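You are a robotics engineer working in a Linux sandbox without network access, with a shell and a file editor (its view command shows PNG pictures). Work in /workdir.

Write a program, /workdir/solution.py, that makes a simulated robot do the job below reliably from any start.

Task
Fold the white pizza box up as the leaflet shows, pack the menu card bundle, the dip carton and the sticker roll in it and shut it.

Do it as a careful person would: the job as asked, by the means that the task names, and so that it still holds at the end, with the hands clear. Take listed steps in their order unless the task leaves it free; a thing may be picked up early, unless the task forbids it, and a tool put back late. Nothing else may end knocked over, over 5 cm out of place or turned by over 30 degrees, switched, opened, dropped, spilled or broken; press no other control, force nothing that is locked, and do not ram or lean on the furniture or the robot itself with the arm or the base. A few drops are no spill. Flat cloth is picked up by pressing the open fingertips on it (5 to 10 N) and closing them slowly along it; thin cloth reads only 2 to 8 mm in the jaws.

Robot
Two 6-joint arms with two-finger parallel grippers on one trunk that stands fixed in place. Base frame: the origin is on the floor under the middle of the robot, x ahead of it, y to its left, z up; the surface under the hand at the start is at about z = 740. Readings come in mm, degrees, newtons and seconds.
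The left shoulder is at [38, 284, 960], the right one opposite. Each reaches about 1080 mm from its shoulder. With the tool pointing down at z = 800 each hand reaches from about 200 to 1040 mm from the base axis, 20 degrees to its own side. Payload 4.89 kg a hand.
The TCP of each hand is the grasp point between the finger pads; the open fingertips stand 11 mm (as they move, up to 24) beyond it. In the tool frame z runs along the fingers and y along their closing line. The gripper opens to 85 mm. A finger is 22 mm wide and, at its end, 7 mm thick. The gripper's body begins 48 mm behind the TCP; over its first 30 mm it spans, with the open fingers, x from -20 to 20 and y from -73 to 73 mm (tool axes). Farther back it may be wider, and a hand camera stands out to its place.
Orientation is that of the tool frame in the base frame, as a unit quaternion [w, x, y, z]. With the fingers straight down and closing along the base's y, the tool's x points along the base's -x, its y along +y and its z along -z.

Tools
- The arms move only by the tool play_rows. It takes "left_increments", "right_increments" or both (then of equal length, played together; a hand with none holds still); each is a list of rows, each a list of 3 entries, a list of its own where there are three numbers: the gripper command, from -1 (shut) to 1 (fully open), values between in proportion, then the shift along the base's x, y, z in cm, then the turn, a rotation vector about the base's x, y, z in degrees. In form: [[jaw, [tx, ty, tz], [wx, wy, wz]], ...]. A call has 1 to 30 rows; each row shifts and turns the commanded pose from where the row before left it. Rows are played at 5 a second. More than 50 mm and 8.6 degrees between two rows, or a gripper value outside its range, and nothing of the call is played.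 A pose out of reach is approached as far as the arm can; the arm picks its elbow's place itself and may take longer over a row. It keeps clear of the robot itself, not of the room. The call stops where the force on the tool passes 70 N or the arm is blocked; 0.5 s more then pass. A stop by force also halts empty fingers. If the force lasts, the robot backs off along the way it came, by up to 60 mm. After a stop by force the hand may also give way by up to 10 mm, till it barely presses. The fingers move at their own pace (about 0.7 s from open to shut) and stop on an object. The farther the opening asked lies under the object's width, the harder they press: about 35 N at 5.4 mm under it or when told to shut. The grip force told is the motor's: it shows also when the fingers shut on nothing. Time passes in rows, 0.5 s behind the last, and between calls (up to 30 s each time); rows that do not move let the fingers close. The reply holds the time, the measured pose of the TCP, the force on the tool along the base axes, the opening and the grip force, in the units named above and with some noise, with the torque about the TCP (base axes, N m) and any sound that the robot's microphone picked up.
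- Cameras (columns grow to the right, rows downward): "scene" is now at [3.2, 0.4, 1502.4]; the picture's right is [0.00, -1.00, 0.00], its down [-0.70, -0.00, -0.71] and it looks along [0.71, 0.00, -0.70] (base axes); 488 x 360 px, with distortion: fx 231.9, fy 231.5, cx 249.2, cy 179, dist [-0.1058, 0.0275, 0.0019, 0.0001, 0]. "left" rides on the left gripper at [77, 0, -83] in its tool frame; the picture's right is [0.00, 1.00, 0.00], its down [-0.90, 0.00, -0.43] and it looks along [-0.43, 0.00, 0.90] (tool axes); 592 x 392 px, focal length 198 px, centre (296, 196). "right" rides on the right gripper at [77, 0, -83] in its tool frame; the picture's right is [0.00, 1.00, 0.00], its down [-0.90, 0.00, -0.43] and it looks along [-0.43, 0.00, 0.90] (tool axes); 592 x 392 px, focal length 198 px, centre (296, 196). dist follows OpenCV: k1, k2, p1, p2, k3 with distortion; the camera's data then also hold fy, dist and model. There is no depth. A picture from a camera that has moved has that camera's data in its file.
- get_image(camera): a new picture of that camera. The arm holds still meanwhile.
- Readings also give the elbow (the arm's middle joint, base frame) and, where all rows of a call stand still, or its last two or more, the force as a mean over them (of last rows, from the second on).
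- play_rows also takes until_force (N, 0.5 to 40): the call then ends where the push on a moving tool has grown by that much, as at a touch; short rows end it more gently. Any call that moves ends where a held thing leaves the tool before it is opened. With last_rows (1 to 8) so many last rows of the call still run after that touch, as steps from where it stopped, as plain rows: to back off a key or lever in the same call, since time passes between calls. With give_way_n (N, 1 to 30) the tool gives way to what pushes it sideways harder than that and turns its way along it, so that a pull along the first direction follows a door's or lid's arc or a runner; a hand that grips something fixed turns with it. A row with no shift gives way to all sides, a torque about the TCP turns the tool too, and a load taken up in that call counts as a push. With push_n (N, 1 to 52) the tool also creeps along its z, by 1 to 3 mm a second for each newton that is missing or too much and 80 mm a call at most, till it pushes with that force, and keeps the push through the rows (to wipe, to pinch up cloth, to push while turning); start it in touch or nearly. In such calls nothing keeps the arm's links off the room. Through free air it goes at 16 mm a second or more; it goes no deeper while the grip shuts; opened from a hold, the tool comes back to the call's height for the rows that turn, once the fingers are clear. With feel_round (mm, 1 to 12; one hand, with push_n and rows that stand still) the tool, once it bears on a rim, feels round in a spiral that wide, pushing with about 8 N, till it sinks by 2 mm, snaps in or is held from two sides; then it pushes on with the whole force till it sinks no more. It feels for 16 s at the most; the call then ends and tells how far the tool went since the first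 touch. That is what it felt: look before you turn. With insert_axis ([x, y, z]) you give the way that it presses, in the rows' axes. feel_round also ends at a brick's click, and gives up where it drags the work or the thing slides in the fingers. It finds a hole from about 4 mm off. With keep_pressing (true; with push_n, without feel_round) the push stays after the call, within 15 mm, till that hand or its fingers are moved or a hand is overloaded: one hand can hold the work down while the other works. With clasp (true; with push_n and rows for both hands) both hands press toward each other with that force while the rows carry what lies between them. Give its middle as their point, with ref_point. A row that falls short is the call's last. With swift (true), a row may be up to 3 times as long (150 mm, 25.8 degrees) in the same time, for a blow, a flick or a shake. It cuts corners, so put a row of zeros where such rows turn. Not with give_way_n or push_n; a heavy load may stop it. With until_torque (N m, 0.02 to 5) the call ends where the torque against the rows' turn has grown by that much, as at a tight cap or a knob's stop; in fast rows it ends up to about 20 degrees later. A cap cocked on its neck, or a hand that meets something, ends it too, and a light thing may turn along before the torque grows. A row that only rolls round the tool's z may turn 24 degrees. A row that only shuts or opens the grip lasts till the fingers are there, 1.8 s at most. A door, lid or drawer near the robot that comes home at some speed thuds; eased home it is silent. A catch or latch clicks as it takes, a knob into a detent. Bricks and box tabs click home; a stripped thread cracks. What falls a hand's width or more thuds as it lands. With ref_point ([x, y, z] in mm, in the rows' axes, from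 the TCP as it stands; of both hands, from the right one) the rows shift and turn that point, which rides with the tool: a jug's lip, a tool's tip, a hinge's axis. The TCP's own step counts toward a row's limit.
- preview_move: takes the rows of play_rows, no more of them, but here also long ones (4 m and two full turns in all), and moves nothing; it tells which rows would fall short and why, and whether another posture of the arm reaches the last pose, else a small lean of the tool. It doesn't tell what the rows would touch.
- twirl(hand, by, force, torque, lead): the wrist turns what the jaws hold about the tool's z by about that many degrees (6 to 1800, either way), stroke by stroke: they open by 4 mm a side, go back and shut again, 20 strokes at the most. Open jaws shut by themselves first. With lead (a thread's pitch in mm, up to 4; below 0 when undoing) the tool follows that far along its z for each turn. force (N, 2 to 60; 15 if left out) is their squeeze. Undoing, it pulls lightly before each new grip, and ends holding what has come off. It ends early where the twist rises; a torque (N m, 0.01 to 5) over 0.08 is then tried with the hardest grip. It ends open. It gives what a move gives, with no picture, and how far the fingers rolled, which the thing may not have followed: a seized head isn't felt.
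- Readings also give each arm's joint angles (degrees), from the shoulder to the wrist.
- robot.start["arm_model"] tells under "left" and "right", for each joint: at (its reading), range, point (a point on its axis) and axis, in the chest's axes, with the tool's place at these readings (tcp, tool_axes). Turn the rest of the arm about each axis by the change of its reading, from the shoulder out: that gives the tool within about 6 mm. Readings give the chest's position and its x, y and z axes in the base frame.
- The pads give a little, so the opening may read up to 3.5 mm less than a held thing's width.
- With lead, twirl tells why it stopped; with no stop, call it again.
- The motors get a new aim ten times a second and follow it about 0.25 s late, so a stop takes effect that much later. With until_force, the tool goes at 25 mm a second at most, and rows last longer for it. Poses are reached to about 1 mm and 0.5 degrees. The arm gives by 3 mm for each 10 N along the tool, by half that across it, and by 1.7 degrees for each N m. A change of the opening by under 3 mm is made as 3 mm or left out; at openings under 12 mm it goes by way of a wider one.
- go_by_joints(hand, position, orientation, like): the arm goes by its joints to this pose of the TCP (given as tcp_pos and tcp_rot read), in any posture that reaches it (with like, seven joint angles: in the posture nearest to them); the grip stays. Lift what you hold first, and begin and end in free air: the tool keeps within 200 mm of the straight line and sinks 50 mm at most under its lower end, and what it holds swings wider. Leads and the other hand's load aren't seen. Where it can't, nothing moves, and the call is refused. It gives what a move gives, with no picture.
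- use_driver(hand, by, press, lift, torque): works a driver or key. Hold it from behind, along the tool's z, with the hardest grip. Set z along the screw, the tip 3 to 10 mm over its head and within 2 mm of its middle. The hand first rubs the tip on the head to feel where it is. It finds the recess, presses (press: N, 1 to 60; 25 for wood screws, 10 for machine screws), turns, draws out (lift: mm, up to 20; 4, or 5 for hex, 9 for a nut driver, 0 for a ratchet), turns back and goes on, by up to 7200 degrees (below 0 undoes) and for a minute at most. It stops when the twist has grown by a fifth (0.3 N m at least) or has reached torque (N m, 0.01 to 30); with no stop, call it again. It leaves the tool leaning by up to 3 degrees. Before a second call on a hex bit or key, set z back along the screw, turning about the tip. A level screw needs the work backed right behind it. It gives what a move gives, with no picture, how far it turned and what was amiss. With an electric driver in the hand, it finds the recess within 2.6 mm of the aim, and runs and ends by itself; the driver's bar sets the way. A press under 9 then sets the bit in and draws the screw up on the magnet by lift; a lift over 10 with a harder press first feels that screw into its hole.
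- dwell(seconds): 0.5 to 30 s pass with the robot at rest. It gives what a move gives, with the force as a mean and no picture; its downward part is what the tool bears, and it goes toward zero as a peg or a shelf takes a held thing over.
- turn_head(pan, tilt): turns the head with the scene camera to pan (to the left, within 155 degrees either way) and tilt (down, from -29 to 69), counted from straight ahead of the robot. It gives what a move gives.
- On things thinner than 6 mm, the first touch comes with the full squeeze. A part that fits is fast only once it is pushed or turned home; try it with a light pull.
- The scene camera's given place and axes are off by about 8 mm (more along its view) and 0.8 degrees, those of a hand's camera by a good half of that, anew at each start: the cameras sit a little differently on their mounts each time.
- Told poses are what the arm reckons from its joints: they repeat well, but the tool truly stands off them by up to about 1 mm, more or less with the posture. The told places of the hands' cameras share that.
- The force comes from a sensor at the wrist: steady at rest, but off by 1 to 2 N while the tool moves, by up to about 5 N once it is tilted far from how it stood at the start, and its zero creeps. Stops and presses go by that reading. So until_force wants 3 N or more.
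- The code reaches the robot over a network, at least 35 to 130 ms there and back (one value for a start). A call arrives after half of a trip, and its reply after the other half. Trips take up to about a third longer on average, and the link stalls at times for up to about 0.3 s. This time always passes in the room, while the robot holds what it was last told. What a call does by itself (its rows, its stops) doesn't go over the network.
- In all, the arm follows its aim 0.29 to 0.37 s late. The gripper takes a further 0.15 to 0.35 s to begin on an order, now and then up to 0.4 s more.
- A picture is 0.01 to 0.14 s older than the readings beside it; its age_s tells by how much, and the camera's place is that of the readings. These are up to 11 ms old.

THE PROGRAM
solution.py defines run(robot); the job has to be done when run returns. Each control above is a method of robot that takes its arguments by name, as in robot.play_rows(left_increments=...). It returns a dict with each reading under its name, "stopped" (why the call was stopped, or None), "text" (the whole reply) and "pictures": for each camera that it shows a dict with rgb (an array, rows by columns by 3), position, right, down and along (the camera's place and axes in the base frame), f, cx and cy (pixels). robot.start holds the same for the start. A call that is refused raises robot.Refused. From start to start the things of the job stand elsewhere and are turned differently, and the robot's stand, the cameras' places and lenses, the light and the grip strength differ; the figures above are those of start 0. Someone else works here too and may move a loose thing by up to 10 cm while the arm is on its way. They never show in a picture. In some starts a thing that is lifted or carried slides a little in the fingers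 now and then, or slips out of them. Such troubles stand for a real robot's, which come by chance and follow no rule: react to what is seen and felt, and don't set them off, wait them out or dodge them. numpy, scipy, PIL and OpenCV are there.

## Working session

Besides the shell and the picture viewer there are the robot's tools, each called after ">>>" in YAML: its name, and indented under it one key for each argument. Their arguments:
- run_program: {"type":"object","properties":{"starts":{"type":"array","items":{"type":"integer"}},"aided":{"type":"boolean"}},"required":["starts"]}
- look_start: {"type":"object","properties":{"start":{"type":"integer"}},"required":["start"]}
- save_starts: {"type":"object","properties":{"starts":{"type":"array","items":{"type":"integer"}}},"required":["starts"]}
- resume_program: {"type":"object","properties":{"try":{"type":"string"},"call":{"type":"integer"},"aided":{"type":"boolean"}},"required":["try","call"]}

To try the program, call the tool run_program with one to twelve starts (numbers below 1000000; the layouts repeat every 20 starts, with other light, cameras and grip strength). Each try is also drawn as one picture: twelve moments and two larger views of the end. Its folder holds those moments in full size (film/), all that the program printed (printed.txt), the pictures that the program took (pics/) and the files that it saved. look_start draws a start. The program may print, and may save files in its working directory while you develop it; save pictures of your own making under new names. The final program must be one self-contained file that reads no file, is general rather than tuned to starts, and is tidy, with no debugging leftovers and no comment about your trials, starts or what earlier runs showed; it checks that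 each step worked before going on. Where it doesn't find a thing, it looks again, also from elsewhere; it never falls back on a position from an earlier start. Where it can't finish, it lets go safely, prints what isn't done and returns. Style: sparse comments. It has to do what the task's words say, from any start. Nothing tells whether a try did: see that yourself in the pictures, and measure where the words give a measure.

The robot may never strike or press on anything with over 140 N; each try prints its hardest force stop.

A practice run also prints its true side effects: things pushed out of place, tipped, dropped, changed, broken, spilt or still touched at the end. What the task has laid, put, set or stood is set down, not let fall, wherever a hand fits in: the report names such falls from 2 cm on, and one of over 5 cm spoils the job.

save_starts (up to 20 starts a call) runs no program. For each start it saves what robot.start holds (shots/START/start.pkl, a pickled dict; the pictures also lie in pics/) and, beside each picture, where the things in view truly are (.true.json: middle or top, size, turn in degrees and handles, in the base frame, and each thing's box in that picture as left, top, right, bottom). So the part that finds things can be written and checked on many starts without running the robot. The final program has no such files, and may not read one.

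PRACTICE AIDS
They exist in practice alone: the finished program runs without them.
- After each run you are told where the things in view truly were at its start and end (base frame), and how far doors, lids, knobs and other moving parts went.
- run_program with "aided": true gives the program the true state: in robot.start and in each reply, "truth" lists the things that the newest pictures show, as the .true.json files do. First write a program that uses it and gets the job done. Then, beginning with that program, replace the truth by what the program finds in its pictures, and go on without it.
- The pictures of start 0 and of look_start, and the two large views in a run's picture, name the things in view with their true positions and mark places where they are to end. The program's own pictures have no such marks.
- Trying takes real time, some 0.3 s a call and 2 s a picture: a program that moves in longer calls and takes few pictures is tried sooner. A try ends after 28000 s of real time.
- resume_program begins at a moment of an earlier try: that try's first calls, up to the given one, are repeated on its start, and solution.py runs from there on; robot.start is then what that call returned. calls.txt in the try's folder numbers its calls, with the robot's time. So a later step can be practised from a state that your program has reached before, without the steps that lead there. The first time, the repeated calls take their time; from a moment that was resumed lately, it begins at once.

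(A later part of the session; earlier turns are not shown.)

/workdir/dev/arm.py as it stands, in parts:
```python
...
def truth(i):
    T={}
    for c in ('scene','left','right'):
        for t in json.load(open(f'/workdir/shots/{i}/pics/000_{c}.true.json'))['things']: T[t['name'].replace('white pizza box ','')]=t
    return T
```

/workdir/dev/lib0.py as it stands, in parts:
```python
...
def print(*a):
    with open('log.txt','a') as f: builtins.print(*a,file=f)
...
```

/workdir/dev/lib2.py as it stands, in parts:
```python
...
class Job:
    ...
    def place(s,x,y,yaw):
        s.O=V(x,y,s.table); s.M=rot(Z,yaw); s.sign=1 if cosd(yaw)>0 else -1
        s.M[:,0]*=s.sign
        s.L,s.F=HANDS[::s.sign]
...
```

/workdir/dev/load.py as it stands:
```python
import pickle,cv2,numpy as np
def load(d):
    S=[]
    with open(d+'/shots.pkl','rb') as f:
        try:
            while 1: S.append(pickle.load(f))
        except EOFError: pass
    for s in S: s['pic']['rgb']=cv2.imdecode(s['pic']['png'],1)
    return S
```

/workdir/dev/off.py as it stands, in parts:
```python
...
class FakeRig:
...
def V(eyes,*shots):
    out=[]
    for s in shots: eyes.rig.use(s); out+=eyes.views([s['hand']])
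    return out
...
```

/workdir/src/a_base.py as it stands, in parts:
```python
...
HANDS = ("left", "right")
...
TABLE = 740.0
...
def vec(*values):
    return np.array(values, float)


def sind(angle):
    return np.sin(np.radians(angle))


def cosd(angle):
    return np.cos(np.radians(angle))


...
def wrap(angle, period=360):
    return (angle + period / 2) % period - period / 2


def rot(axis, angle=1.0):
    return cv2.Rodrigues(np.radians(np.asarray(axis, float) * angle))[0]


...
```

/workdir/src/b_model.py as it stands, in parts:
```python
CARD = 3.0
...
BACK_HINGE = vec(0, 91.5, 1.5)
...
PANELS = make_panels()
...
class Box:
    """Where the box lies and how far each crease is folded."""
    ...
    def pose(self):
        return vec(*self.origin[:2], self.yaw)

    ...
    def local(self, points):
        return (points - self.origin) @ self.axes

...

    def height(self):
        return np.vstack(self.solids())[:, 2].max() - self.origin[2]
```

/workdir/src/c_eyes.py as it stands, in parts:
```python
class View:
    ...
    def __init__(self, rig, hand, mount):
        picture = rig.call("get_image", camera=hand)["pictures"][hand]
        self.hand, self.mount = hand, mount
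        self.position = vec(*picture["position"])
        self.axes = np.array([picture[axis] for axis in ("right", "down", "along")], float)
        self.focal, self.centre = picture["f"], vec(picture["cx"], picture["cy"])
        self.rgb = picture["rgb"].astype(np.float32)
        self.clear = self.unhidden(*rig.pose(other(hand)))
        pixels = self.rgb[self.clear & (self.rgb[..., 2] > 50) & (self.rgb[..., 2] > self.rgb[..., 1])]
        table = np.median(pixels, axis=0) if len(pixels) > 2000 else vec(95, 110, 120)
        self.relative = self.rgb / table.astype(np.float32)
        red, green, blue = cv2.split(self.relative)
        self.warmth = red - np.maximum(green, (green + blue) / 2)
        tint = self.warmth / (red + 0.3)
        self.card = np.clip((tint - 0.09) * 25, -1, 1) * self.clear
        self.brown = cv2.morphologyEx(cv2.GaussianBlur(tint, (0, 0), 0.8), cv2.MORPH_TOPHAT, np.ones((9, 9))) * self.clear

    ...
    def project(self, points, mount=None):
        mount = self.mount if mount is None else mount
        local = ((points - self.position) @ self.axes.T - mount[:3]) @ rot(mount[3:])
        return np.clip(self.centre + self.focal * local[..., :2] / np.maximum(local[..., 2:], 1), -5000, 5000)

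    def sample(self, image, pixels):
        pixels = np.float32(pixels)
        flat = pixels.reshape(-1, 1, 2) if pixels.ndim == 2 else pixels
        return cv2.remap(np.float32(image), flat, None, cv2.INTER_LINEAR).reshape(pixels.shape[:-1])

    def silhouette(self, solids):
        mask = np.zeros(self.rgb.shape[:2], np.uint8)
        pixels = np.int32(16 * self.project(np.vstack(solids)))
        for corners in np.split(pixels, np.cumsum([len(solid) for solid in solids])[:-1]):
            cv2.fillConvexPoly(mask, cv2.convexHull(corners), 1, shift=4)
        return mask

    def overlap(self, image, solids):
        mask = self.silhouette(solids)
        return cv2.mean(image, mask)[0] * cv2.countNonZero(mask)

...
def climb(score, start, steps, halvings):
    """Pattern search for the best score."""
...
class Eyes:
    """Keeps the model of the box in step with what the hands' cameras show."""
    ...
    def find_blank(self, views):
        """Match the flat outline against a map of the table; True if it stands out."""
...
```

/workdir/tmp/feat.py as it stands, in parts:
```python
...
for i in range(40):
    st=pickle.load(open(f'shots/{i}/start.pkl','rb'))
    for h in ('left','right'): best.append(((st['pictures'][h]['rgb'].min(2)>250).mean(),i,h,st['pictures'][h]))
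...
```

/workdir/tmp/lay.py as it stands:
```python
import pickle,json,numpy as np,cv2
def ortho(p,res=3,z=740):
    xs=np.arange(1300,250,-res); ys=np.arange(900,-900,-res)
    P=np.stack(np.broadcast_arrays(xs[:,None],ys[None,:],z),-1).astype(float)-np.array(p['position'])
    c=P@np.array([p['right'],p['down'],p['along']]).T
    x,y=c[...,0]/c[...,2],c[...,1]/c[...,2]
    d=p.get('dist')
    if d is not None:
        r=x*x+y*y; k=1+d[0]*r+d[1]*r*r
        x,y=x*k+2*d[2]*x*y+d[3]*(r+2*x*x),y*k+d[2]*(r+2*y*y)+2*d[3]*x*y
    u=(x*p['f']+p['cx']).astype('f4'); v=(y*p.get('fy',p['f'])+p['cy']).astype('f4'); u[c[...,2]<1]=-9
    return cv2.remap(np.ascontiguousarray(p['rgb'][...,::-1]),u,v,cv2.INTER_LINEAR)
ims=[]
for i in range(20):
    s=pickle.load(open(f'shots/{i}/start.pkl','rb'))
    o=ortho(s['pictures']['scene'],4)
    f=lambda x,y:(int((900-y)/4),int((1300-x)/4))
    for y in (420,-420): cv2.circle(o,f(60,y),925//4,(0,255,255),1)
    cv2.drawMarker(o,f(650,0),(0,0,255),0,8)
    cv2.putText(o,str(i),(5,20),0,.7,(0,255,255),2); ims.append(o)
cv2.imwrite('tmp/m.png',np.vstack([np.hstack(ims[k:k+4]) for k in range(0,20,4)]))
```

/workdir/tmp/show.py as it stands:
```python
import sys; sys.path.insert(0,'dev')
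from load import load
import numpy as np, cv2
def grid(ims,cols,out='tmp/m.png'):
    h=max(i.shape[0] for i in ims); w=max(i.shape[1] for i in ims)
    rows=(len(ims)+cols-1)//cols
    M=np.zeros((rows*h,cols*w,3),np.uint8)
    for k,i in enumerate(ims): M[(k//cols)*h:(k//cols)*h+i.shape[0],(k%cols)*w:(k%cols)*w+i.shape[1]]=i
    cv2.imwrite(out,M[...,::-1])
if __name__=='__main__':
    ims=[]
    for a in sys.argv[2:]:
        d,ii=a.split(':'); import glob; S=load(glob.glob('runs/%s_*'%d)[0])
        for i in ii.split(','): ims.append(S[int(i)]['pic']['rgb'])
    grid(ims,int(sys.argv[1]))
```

View /workdir/tmp/m.png

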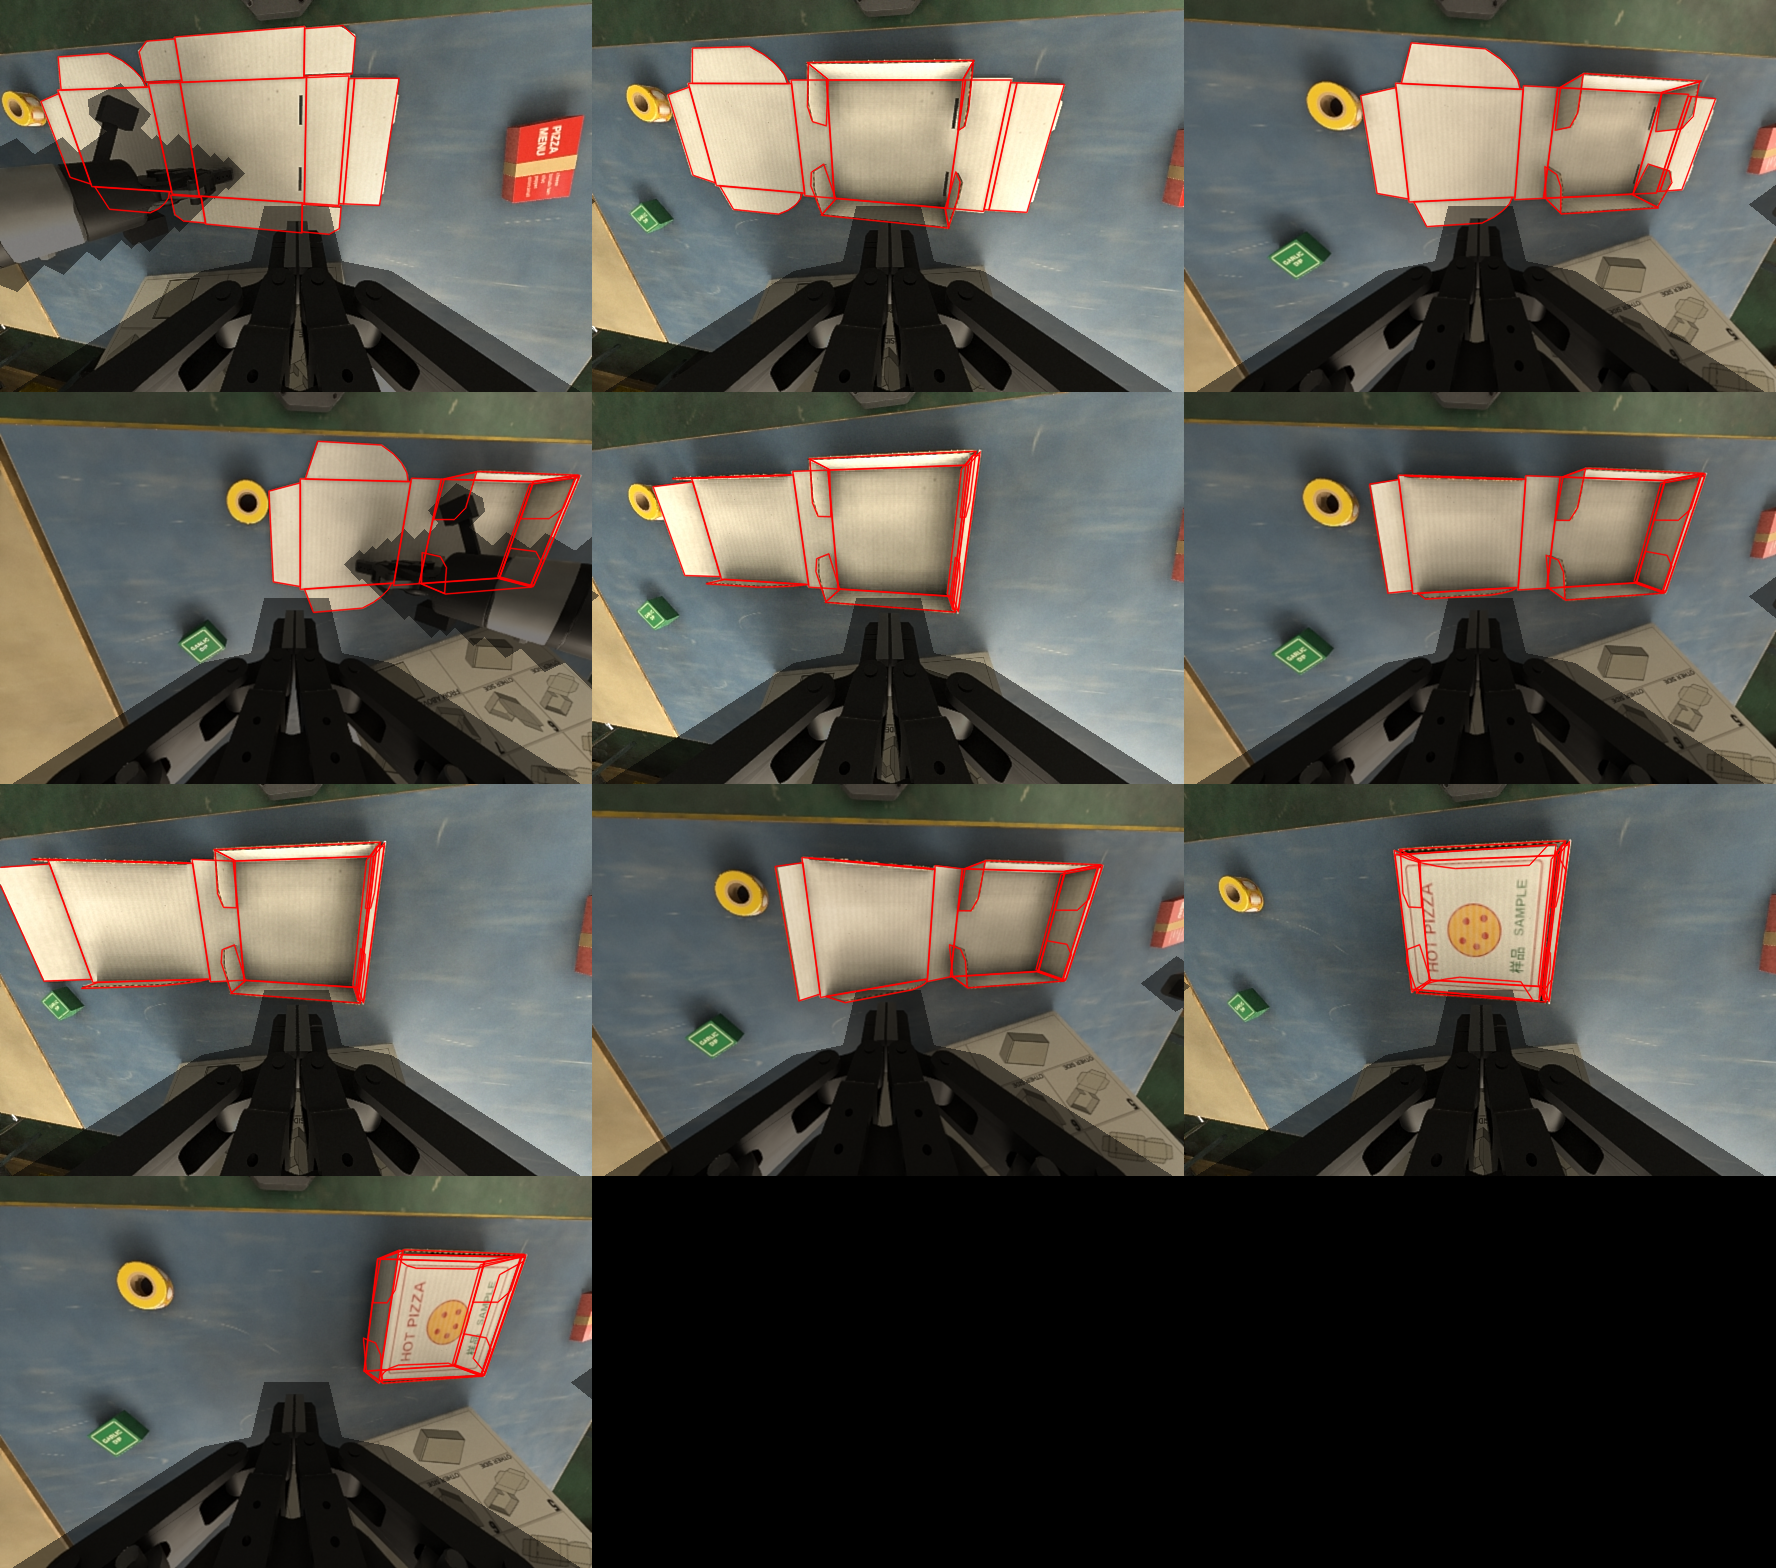

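```bash
cd /workdir
cat dev/dry.py; sed -n 1,36p dev/arm.py; cat > tmp/it.py <<'E'
import sys; sys.path.insert(0,'dev')
from arm import truth
import numpy as np
for i in range(20):
    T=truth(i)
    if i==0: print([ (n,t.get('size')) for n,t in T.items() if 'now' not in t])
    f=lambda n:'(%4d,%4d,%4d)'%(*T[n]['centre'][:2],T[n]['yaw']) if n in T else '-'
    lf=[n for n in T if 'leaflet' in n]
    print('%2d'%i,'box',f('white pizza box'),'menu',f('menu card bundle'),'dip',f('dip carton'),'roll',f('sticker roll'),'leaf',f(lf[0]) if lf else '')
E
python tmp/it.py; python tmp/lay.py
```

```text
"""Dry run of solution.py's motions with a fake robot; reports arm clearance and reach."""
import sys; sys.path.insert(0,'/workdir/dev')
from arm import *
G={}; exec(''.join(open('/workdir/src/'+f).read() for f in ('a_base.py','b_model.py','d_fold.py')),G); globals().update(G)
class Thrust:
    def __matmul__(s,o): return s if o.ndim==2 else 25.
Rig.force=lambda s,h: Thrust()
def Big(): return [0,0,0]
class Fake:
    def __init__(s):
        s.P={'left':[vec(600,300,1100),DOWN,0],'right':[vec(600,-300,1100),DOWN,0]}; s.trace=[]; s.tag=''; s.start=s.reply()
    def reply(s,stop=None):
        r={'text':'heard: click, click','stopped':stop}
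        for h,(p,R,w) in s.P.items():
            q=Rot.from_matrix(R).as_quat(); r[h+'_tcp_pos']=p; r[h+'_tcp_rot']=[q[3],*q[:3]]; r[h+'_width']=max(w,3); r[h+'_force']=Big()
        return r
    def dwell(s,seconds): return s.reply()
    def play_rows(s,until_force=None,**k):
        rows={h:k[h+'_increments'] for h in HANDS if h+'_increments' in k}
        for i in range(len(next(iter(rows.values())))):
            for h in rows:
                j,t,w=rows[h][i]; assert np.linalg.norm(t)<5 and np.linalg.norm(w)<8.6; P=s.P[h]; s.P[h]=[P[0]+10*vec(*t),rot(w)@P[1],(j+1)*42.5]
            s.trace.append((s.tag,dict(s.P)))
        if until_force==10: until_force=None
        if until_force:
            for h in rows: s.P[h][0]=s.P[h][0]+6*Z
        return s.reply('touch' if until_force else None)
class E:
    def __init__(s,box): s.box=box
    def look(s,hands,names=()):
        if len(hands)==2 or names:
            for n in names: s.box.angles[n]={'flap':55,'back wall':18,'lid':0}.get(n,100 if 'wing' in n else 88)
        return {n:s.box.angles[n] for n in names}
    def front_stands(s): s.box.angles.update(dict.fromkeys(CHAIN,90)); return True
    def lid_is_shut(s): return True
def dry(x,y,yaw,every=2):
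    f=Fake(); rig=Rig(f); F=Folder(rig,E(Box(x,y,yaw))); F.travel({h:F.viewpoint(h) for h in HANDS})
    for n in ('sides','ears','front','wings_and_flap','back_wall','shut'): f.tag=n; getattr(F,n)()
    q={h:None for h in HANDS}; last={}; B={}; worst={}
    for i,(tag,P) in enumerate(f.trace[::every]):
        for h in HANDS:
            if h not in last or last[h] is not P[h]: B[h]=body(h,*P[h],q[h]); q[h]=B[h][1]; last[h]=P[h]
        g=gap(B['left'][0],B['right'][0])
        for h in HANDS:
            if B[h][2]>1: g=(-900-B[h][2],'reach '+h)
            elif abs(q[h][5])>173: g=(-800,'roll '+h)
        if tag not in worst or g[0]<worst[tag][0]: worst[tag]=(g[0],g[1],{h[0]:F.box.local(P[h][0]).round().astype(int).tolist() for h in HANDS})
    return worst
if __name__=='__main__':
    for t,w in dry(*map(float,sys.argv[1:4])).items(): print(t,'%.0f'%w[0],*w[1:])
import numpy as np, pickle, json
from scipy.spatial.transform import Rotation as Rot
S=pickle.load(open('/workdir/shots/16/start.pkl','rb')); MOD=S['arm_model']; IDX=[0,1,3,4,5,6]
def fk(h,q):
    m=MOD[h]; R=np.eye(3); t=np.array([0,0,960.]); P=[];A=[]
    for k,i in enumerate(IDX):
        a=np.array(m['axis'][i]);p=np.array(m['point'][i]); P.append(R@p+t); A.append(R@a)
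        r=Rot.from_rotvec(a/np.linalg.norm(a)*(q[k]-m['at'][i]),degrees=True).as_matrix()
        t=t+R@(p-r@p); R=R@r
    return R@np.array(m['tcp'])+t,R@np.array(m['tool_axes']).T,np.array(P),np.array(A)
def ik(h,p,R,q=None):
    q=np.array([MOD[h]['at'][i] for i in IDX],float) if q is None else q.copy()
    for it in range(100):
        p0,R0,P,A=fk(h,q)
        e=np.r_[p-p0,200*Rot.from_matrix(R@R0.T).as_rotvec()]
        if np.linalg.norm(e)<0.3: break
        J=np.r_[np.cross(A,p0-P).T,200*A.T]
        d=np.degrees(J.T@np.linalg.solve(J@J.T+25*np.eye(6),e)); q+=d*min(1,20/np.abs(d).max())
    return q,np.linalg.norm(e)
def seg(a,b,r,name):
    n=int(np.linalg.norm(b-a)/max(r*.5,5))+2
    return [(*(a+(b-a)*k),r,name) for k in np.linspace(0,1,n)]
NAMES=['upper','elbow','fore','w1','w2','w3','grip','cam','finger']
def body(h,p,R,w=0,q=None):
    q,e=ik(h,p,R,q); p0,R0,P,A=fk(h,q)
    n=P[4]-P[3]; n/=np.linalg.norm(n); x,y,z=R.T
    el=P[2]; o=seg(P[1],el+131*n,56,0)+seg(el-10*n,el+160*n,60,1)+seg(el,P[3],42,2)+seg(P[3]-20*n,P[3]+70*n,43,3)
    d=P[5]-P[4]; d/=np.linalg.norm(d)
    o+=seg(P[4]-20*d,P[4]+50*d,43,4)+seg(P[5]-20*z,p-150*z,43,5)+seg(p-150*z,p-100*z,40,6)
    o+=seg(p-65*z-45*y,p-65*z+45*y,22,6)+seg(p-100*z+40*x,p-100*z+82*x,20,7)+seg(p-100*z-36*x,p-100*z-37*x,20,7)
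    for s in (-1,1): o+=seg(p+14*z+s*(w/2+2)*y,p-15*z+s*(w/2+4)*y,11,8)+seg(p-15*z+s*(w/2+4)*y,p-55*z+s*55*y,14,8)
    return np.array(o),q,e
def gap(a,b):
    D=np.linalg.norm(a[:,None,:3]-b[None,:,:3],axis=2)-a[:,None,3]-b[None,:,3]
    i,j=np.unravel_index(D.argmin(),D.shape)
    return D[i,j],NAMES[int(a[i,4])]+'-'+NAMES[int(b[j,4])]
[('white pizza box', [173.0, 183.0, 3.0]), ('menu card bundle', [90.0, 54.0, 18.0]), ('inside', [146.0, 146.0]), ('dip carton', [50.0, 50.0, 24.0]), ('sticker roll', [52.0, 52.0, 22.0])]
 0 box ( 698,-120, -13) menu ( 751, 433,-164) dip ( 906,-384, -28) roll ( 688,-443, 106) leaf 
 1 box ( 662, -16, -21) menu ( 778, 455, 146) dip ( 669,-277,  20) roll ( 807,-380, 124) leaf 
 2 box ( 749, -28,  -4) menu ( 824, 450, 126) dip ( 813,-311, -75) roll ( 660,-333,  -5) leaf 
 3 box ( 557,   7,   0) menu ( 640, 438, -67) dip ( 514,-328, -14) roll ( 740,-170, 114) leaf ( 879, 122, -92)
 4 box ( 727,  13,  12) menu ( 746, 489,  18) dip ( 809,-241,-173) roll (1022,-136, -53) leaf 
 5 box ( 638,  94,-161) menu ( 711, 379, 111) dip ( 633,-351, -51) roll ( 832,-350, 135) leaf 
 6 box ( 673, -14,-161) menu ( 745, 375, 165) dip ( 649,-398,  41) roll ( 528,-243,  63) leaf 
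 7 box ( 731, -64, -11) menu ( 671, 412, -67) dip ( 558,-317, -60) roll ( 731,-372,  -7) leaf 
 8 box ( 773,-269,  33) menu ( 690, 278,  90) dip ( 726,-578, 171) roll ( 587,-523,-121) leaf 
 9 box ( 697, 189,-179) menu ( 703, 498,  13) dip ( 840,-356, 120) roll ( 635,-256, 156) leaf 
10 box ( 618, -12,  -8) menu ( 730, 594,-133) dip ( 531,-264,   2) roll ( 729,-266,-100) leaf 
11 box ( 567,  61, 179) menu ( 634, 335, -88) dip ( 514,-485, 146) roll ( 572,-377, 109) leaf 
12 box ( 601, -23, -12) menu ( 505, 354, 180) dip ( 616,-413, -56) roll ( 899,-134,  -9) leaf 
13 box ( 727,  92, -40) menu ( 598, 462, -25) dip ( 823,-273,  24) roll ( 723,-301,  39) leaf 
14 box ( 694,-136, -14) menu ( 772, 344, 154) dip ( 796,-378,  11) roll ( 580,-400, -23) leaf 
15 box ( 656, -19,  27) menu ( 652, 433,  76) dip ( 910,-225, 168) roll ( 682,-403, -89) leaf 
16 box ( 656,   1,   2) menu ( 650, 486, 155) dip ( 657,-266,  23) roll ( 626,-421,  28) leaf 
17 box ( 755,  -1,  32) menu ( 869, 408,   5) dip ( 563,-262, -76) roll ( 688,-315, -57) leaf 
18 box ( 598, -92,  42) menu ( 545, 314, 125) dip ( 685,-463,  65) roll ( 511,-364, -77) leaf ( 913,  34, -84)
19 box ( 692,  15,   1) menu ( 715, 449,  -2) dip ( 840,-181, -39) roll ( 697,-394, -62) leaf 
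```

View /workdir/tmp/m.png

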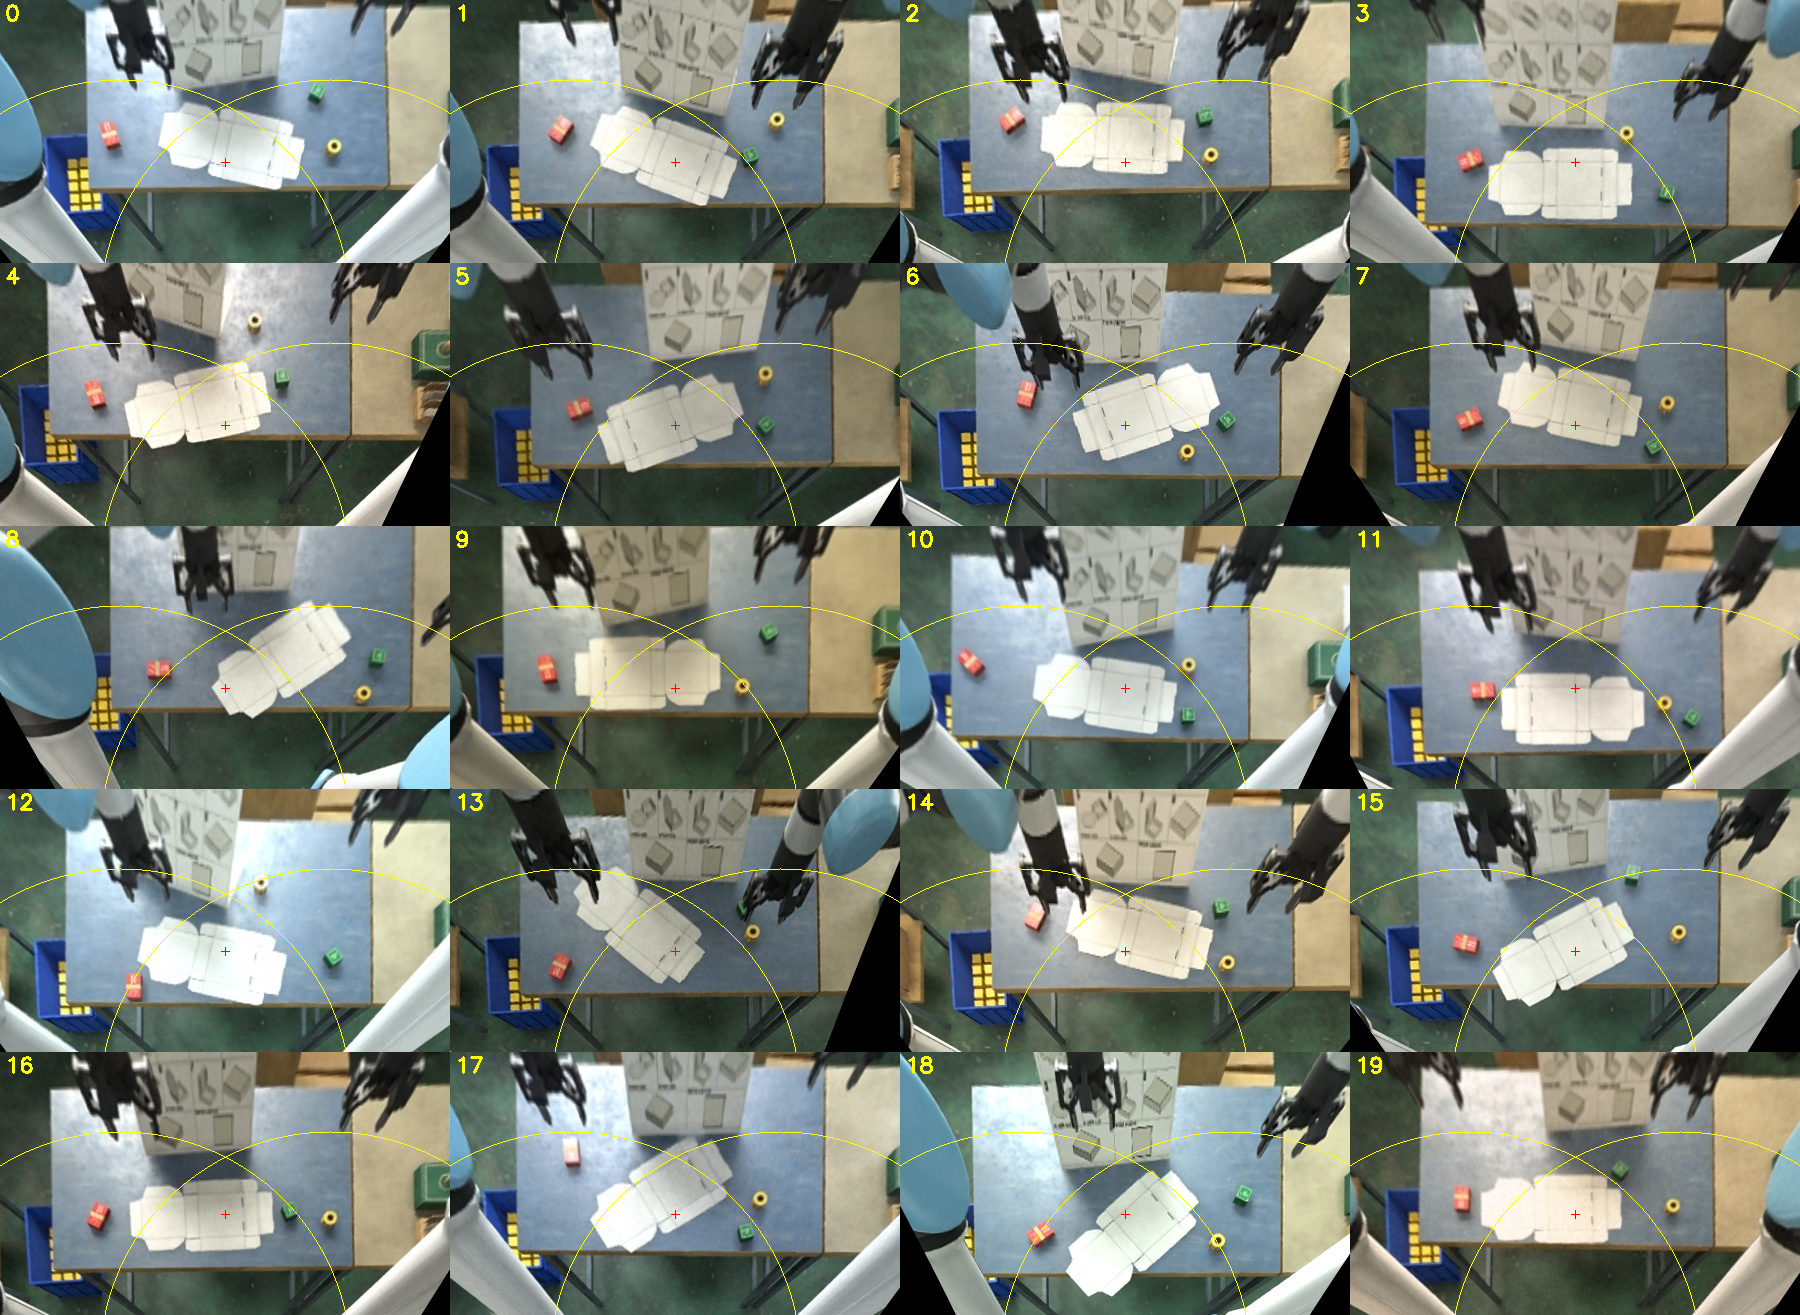

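```bash
cd /workdir && cat > tmp/feas.py <<'E'
import sys,pickle; sys.path.insert(0,'dev')
from arm import truth
for f in ('a_base','b_model'): exec(open(f'src/{f}.py').read())
half=[(30,-233),(88,-207),(145,-152),(170,20),(157,250),(130,298),(70,365),(30,393)]
ZONE=np.float32(half+[(-x,y) for x,y in half[::-1]])
OUT=cv2.convexHull(np.float32(np.vstack([o[:,:2] for _,o in PANELS.values()])))
def pts(t):
    sx,sy=t['size'][:2]; R=rot(Z,t['yaw'])
    if sx==52: P=[(26*cosd(a),26*sind(a),0) for a in range(0,360,30)]
    else: P=[(a*sx/2,b*sy/2,0) for a in (-1,0,1) for b in (-1,0,1)]
    return np.array(P)@R.T+t['centre']
def clear(poly,pose,P):
    Q=(P-[*pose[:2],0])@rot(Z,pose[2]); return -max(cv2.pointPolygonTest(poly,(float(a),float(b)),True) for a,b,_ in Q)
for i in range(20):
    T=truth(i); b=T['white pizza box']; now=vec(*b['centre'][:2],b['yaw']); sign=1 if cosd(now[2])>0 else -1
    P=np.vstack([pts(T[n]) for n in ('menu card bundle','dip carton','sticker roll')])
    # table edge from the scene picture is not needed here: stay at the blank's own x or a little nearer
    out=[]
    for yaws in ((0,),(-12,-6,0,6,12)):
        best=(-1e9,)
        for x in np.arange(min(now[0],720)-20,min(now[0],720)+1,20):
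          for y in np.arange(-130,131,10):
            for yw in yaws:
                g=vec(x,y,now[2]+wrap(yw-now[2],180))
                c=clear(ZONE,g,P)
                if min(c,25)<best[0]: continue
                s=min(clear(OUT,now+(g-now)*k,P) for k in np.linspace(0.15,1,6))
                v=min(c,s+10,25)-0.01*abs(y+70*sign)-0.1*abs(yw)
                if v>best[0]: best=(v,x,y,yw,c,s)
        out.append('x%d y%d yaw%d zone %d sweep %d'%best[1:])
    print(i,now,*out,sep=' | ')
E
python tmp/feas.py
```

```text
0 | [ 698. -120.  -13.] | x678 y-70 yaw0 zone 72 sweep 96 | x678 y-70 yaw0 zone 72 sweep 96
1 | [662. -16. -21.] | x642 y10 yaw0 zone 24 sweep 16 | x642 y10 yaw0 zone 24 sweep 16
2 | [749. -28.  -4.] | x700 y-50 yaw0 zone 25 sweep 40 | x700 y-50 yaw0 zone 25 sweep 40
3 | [557.   7.   0.] | x537 y-40 yaw0 zone 27 sweep 27 | x537 y-40 yaw0 zone 27 sweep 27
4 | [727.  13.  12.] | x700 y20 yaw0 zone 26 sweep 35 | x700 y20 yaw0 zone 26 sweep 35
5 | [ 638.   94. -161.] | x618 y100 yaw0 zone 16 sweep 23 | x618 y70 yaw-12 zone 26 sweep 23
6 | [ 673.  -14. -161.] | x673 y110 yaw0 zone 17 sweep 21 | x673 y90 yaw6 zone 25 sweep 30
7 | [731. -64. -11.] | x700 y-70 yaw0 zone 35 sweep 45 | x700 y-70 yaw0 zone 35 sweep 45
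8 | [ 773. -269.   33.] | x700 y-130 yaw0 zone -30 sweep 1 | x720 y-130 yaw-12 zone 0 sweep 4
9 | [ 697.  189. -179.] | x697 y130 yaw0 zone -12 sweep -1 | x697 y130 yaw12 zone 27 sweep 32
10 | [618. -12.  -8.] | x618 y10 yaw0 zone 27 sweep 31 | x618 y10 yaw0 zone 27 sweep 31
11 | [567.  61. 179.] | x547 y60 yaw0 zone 9 sweep 25 | x547 y40 yaw-12 zone 23 sweep 29
12 | [601. -23. -12.] | x601 y-90 yaw0 zone 31 sweep 24 | x601 y-90 yaw0 zone 31 sweep 24
13 | [727.  92. -40.] | x700 y-10 yaw0 zone 32 sweep 47 | x700 y-10 yaw0 zone 32 sweep 47
14 | [ 694. -136.  -14.] | x674 y-80 yaw0 zone 30 sweep 35 | x674 y-80 yaw0 zone 30 sweep 35
15 | [656. -19.  27.] | x636 y-70 yaw0 zone 59 sweep 68 | x636 y-70 yaw0 zone 59 sweep 68
16 | [656.   1.   2.] | x636 y30 yaw0 zone 23 sweep 35 | x636 y20 yaw-6 zone 26 sweep 33
17 | [755.  -1.  32.] | x720 y-30 yaw0 zone 26 sweep 43 | x720 y-30 yaw0 zone 26 sweep 43
18 | [598. -92.  42.] | x598 y-120 yaw0 zone 1 sweep 10 | x598 y-110 yaw-6 zone 12 sweep 0
19 | [692.  15.   1.] | x672 y10 yaw0 zone 19 sweep 22 | x672 y10 yaw-12 zone 23 sweep 24
```

```bash
cd /workdir && cat >> src/b_model.py <<'E'
class Thing:
    """A thing to pack. The jaws close across its width, which is its own y."""

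    def __init__(self, name, size, hues, saturation, slot, symmetry):
        self.name, self.size, self.hues, self.saturation = name, vec(*size), hues, saturation
        self.slot, self.symmetry = vec(*slot, CARD), symmetry
        self.pose, self.level = None, TABLE

    def solid(self, grow=0):
        if self.symmetry < 90:
            turns = np.arange(0, 360, 22.5)
            corners = np.column_stack([cosd(turns), sind(turns)])
        else:
            corners = vec((1, 1), (1, -1), (-1, -1), (-1, 1))
        points = np.array([(*corner * (self.size[:2] / 2 + grow), z) for z in (0, self.size[2]) for corner in corners])
        return points @ rot(Z, self.pose[2]).T + (*self.pose[:2], self.level)


def make_things():
    return [Thing("menu card bundle", (90, 54, 18), (340, 18), 0.3, (0, 52), 180),
            Thing("dip carton", (50, 50, 24), (110, 170), 0.48, (-38, -24), 90),
            Thing("sticker roll", (52, 52, 22), (36, 68), 0.5, (38, -24), 15)]


E
python - <<'E'
s=open('/workdir/src/c_eyes.py').read()
s=s.replace('''        self.relative = self.rgb / table.astype(np.float32)
        red, green, blue = cv2.split(self.relative)
''','''        red, green, blue = cv2.split((self.rgb + 1) / np.float32(table))
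        self.table = (abs(red / blue - 1) < 0.2) & (abs(green / blue - 1) < 0.12) & (blue > 0.4) & self.clear
''')
s=s.replace('''    def sample(self, image, pixels):''','''    def on_plane(self, pixel, height):
        ray = np.append((pixel - self.centre) / self.focal, 1) @ rot(self.mount[3:]).T @ self.axes
        eye = self.position + self.mount[:3] @ self.axes
        return eye + ray * (height - eye[2]) / min(ray[2], -1e-3)

    def coloured(self, thing):
        hue, saturation, value = cv2.split(cv2.cvtColor(self.rgb, cv2.COLOR_RGB2HSV))
        low, high = thing.hues
        return np.uint8(((hue - low) % 360 < (high - low) % 360) & (saturation > thing.saturation) & (value > 40) & self.clear)

    def sample(self, image, pixels):''')
s=s.rstrip('\n')+'''

    def find(self, thing, views):
        """Fit the thing's shape to each patch of its colour and keep the best; True if one fits."""
        colours = [view.coloured(thing) for view in views]
        evidence = [np.float32(1.2 * colour - 0.2 * view.clear - 0.8 * view.table) for view, colour in zip(views, colours)]

        def total(images, grow=0):
            return sum(view.overlap(image, [thing.solid(grow)]) for view, image in zip(views, images))

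        def score(pose):
            thing.pose, thing.level = pose, self.box.support(pose)
            return total(evidence)

        before, fits, clear = thing.pose, [], [np.uint8(view.clear) for view in views]
        for view, colour in zip(views, colours):
            _, _, stats, centres = cv2.connectedComponentsWithStats(cv2.dilate(colour, np.ones((5, 5))))
            for index in [i for i in np.argsort(-stats[:, 4]) if i and stats[i, 4] > 90][:5]:
                x, y, _ = view.on_plane(centres[index], TABLE + thing.size[2] * 0.7)
                if not (300 < x < 1200 and abs(y) < 850) or any(np.hypot(*(fit[1][:2] - (x, y))) < 30 for fit in fits):
                    continue
                pose = max((vec(x, y, yaw) for yaw in range(0, thing.symmetry, 15)), key=score)
                pose, value = climb(score, pose, (8, 8, 8 * (thing.symmetry >= 90)), 4)
                score(pose)
                seen, around = total(clear), total(clear, 18) - total(clear, 6)
                spill = (total(colours, 18) - total(colours, 6)) / max(around, 1)
                whole = seen / max(1, total([np.ones_like(colour)] * len(views)))
                fits.append((value / max(seen, 150) - 2 * spill - 0.3 * (1 - whole), pose))
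        self.rating, pose = max(fits, key=lambda fit: fit[0], default=(0, None))
        thing.pose = pose if self.rating > 0.3 else before
        if thing.pose is not None:
            thing.level = self.box.support(thing.pose)
        return self.rating > 0.3


'''
open('/workdir/src/c_eyes.py','w').write(s)
s=open('/workdir/src/b_model.py').read()
s=s.replace('''    def height(self):''','''    def holds(self, place):
        return (abs(self.local(vec(*place[:2], 0))[:2]) < BACK_HINGE[1]).all()

    def support(self, place):
        return self.origin[2] + CARD * self.holds(place)

    def height(self):''')
open('/workdir/src/b_model.py','w').write(s)
E
cat > tmp/v3.py <<'E'
exec(open('dev/off.py').read())
import pickle,json
from arm import truth
bad=[];E={}
for i in range(40):
    st=pickle.load(open(f'shots/{i}/start.pkl','rb')); T=truth(i)
    def pose(h):
        w,*q=st[h+'_tcp_rot']; return vec(*st[h+'_tcp_pos']),Rotation.from_quat([*q,w]).as_matrix()
    eyes=Eyes(FakeRig()); vs=V(eyes,*[dict(hand=h,pic=st['pictures'][h],poses={k:pose(k) for k in HANDS}) for h in HANDS])
    b=T['white pizza box']; ok=eyes.find_blank(vs)
    d=eyes.box.pose()-[*b['centre'][:2],b['yaw']] if ok else None
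    if not ok or np.hypot(*d[:2])>22 or abs(wrap(d[2]))>5: print(i,'BOX',d)
    eyes.box=Box(*b['centre'][:2],b['yaw'])
    for th in make_things():
        for v in vs:
            t=T[th.name]; th.pose=vec(*t['centre'][:2],t['yaw']); m=v.silhouette([th.solid()]); vis=(m*v.clear).sum(); th.pose=None
            t0=time.time(); ok=eyes.find(th,[v]); dt=time.time()-t0
            if ok:
                d=th.pose-[*t['centre'][:2],t['yaw']]; d[2]=wrap(d[2],th.symmetry)*(th.symmetry>20)
                if np.hypot(*d[:2])>30 or abs(d[2])>12: print(i,v.hand,th.name,'WRONG',d,'%.2f'%eyes.rating,vis); bad.append(v.rgb.astype('u1'))
                else: E.setdefault(th.name,[]).append([eyes.rating,np.hypot(*d[:2]),abs(d[2]),dt])
            elif vis>300: print(i,v.hand,th.name,'missed %.2f'%eyes.rating,vis,m.sum()); bad.append(v.rgb.astype('u1'))
np.set_printoptions(precision=2)
for n,e in E.items(): print(n,len(e),*np.percentile(e,[0,10,50,100],axis=0).T)
grid(bad[:9],3)
E
python tmp/v3.py
```

```text
0 left dip carton missed 0.14 1050 1050
1 left dip carton missed -0.15 1041 1041
1 left sticker roll missed 0.27 636 636
1 right sticker roll missed 0.19 350 404
2 left menu card bundle missed 0.21 970 972
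2 right menu card bundle WRONG [ 18.3   4.9 -34. ] 0.42 691
2 left dip carton missed 0.04 721 721
3 right dip carton missed 0.08 1320 1320
3 right sticker roll missed 0.11 646 646
4 left dip carton missed -0.01 917 917
4 right dip carton missed 0.00 362 659
5 left dip carton missed 0.24 968 968
5 right dip carton missed -0.19 752 752
6 left menu card bundle missed 0.03 1176 1263
6 right menu card bundle WRONG [-9.6 -1.6 15. ] 0.52 161
6 left dip carton missed 0.21 420 420
6 right dip carton missed -0.19 725 807
7 left dip carton missed 0.09 1255 1255
7 right dip carton missed 0.15 1064 1064
9 left dip carton missed 0.14 736 736
9 right dip carton missed -0.21 608 634
9 left sticker roll missed 0.00 490 490
10 left dip carton missed 0.04 1384 1384
10 right dip carton missed 0.17 1635 1635
10 left sticker roll missed 0.29 794 794
10 right sticker roll missed 0.25 648 725
12 right dip carton missed 0.18 1442 1442
12 left sticker roll missed 0.23 553 554
12 right sticker roll missed 0.04 621 621
13 left dip carton missed -0.03 539 539
14 left menu card bundle missed 0.17 968 1168
14 left dip carton missed -0.17 879 879
15 left dip carton missed -0.07 490 490
16 left dip carton missed 0.29 827 827
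16 right dip carton missed -0.17 1143 1143
17 right dip carton missed 0.13 1497 1497
17 left sticker roll WRONG [-184.2  960.5   -0. ] 0.76 0
18 right dip carton missed -0.34 526 923
19 left dip carton missed 0.01 735 735
20 left dip carton missed 0.08 620 620
20 right sticker roll missed 0.13 782 804
21 left dip carton missed -0.20 1336 1336
21 right dip carton missed -0.27 886 886
21 left sticker roll missed 0.13 813 813
22 right menu card bundle WRONG [ 19.3  -4.2 -75.5] 0.80 284
22 left dip carton missed 0.20 835 835
23 left dip carton missed 0.13 1405 1405
23 right dip carton missed 0.16 2048 2048
24 left dip carton missed 0.08 900 900
24 right dip carton missed -0.22 408 579
25 left dip carton missed -0.07 1146 1146
25 right dip carton missed -0.13 1135 1135
26 right dip carton missed 0.00 391 891
27 left dip carton missed 0.03 1050 1050
27 right dip carton missed -0.19 882 882
28 left dip carton missed -0.09 824 824
28 left sticker roll missed 0.27 872 872
29 left dip carton missed 0.04 623 623
29 right dip carton missed -0.33 356 819
30 right dip carton missed 0.13 1317 1317
31 right dip carton missed 0.19 1345 1345
31 left sticker roll WRONG [-163.8 1006.9   -0. ] 0.31 371
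32 right dip carton missed 0.22 1171 1171
32 left sticker roll WRONG [-463.7  -33.1   -0. ] 0.41 570
33 left dip carton missed -0.01 905 905
34 left dip carton missed 0.00 878 878
35 left dip carton missed 0.02 509 509
36 left dip carton WRONG [-11.    2.9 -23.5] 0.31 183
36 right dip carton missed -0.17 860 860
37 right dip carton missed 0.11 1085 1085
39 right menu card bundle WRONG [32.9  2.  71. ] 0.67 136
39 left dip carton missed 0.06 628 628
menu card bundle 41 [0.42 0.62 0.71 0.94] [ 0.7   3.2   6.65 16.62] [0.  0.  0.5 6.5] [0.02 0.02 0.03 0.06]
sticker roll 49 [0.3  0.37 0.46 0.68] [ 0.99  1.91  5.94 29.68] [0. 0. 0. 0.] [0.05 0.06 0.09 0.2 ]
dip carton 1 [0.41 0.41 0.41 0.41] [1.81 1.81 1.81 1.81] [0. 0. 0. 0.] [0.02 0.02 0.02 0.02]
```

```bash
cd /workdir && cat > tmp/v4.py <<'E'
exec(open('dev/off.py').read())
import pickle,json
from arm import truth
ims=[]
for i,hh,k in ((3,'right',1),(10,'right',1),(21,'right',1),(23,'right',1),(17,'right',1),(6,'right',1),(3,'right',2),(12,'right',2),(9,'left',2),(2,'left',0),(6,'left',0),(14,'left',0)):
    st=pickle.load(open(f'shots/{i}/start.pkl','rb')); T=truth(i)
    def pose(h):
        w,*q=st[h+'_tcp_rot']; return vec(*st[h+'_tcp_pos']),Rotation.from_quat([*q,w]).as_matrix()
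    eyes=Eyes(FakeRig()); v,=V(eyes,dict(hand=hh,pic=st['pictures'][hh],poses={k:pose(k) for k in HANDS}))
    th=make_things()[k]; c=v.project(vec(*T[th.name]['centre']))
    crop=lambda a:cv2.resize(cv2.getRectSubPix(a,(70,70),tuple(c)),None,fx=4,fy=4,interpolation=cv2.INTER_NEAREST)
    ims+=[crop(v.rgb.astype('u1')),crop(np.dstack([v.coloured(th)*255,v.coloured(th)*0,v.table*255]).astype('u1'))]
grid(ims,6)
E
python tmp/v4.py
```

```text
(no output)
```

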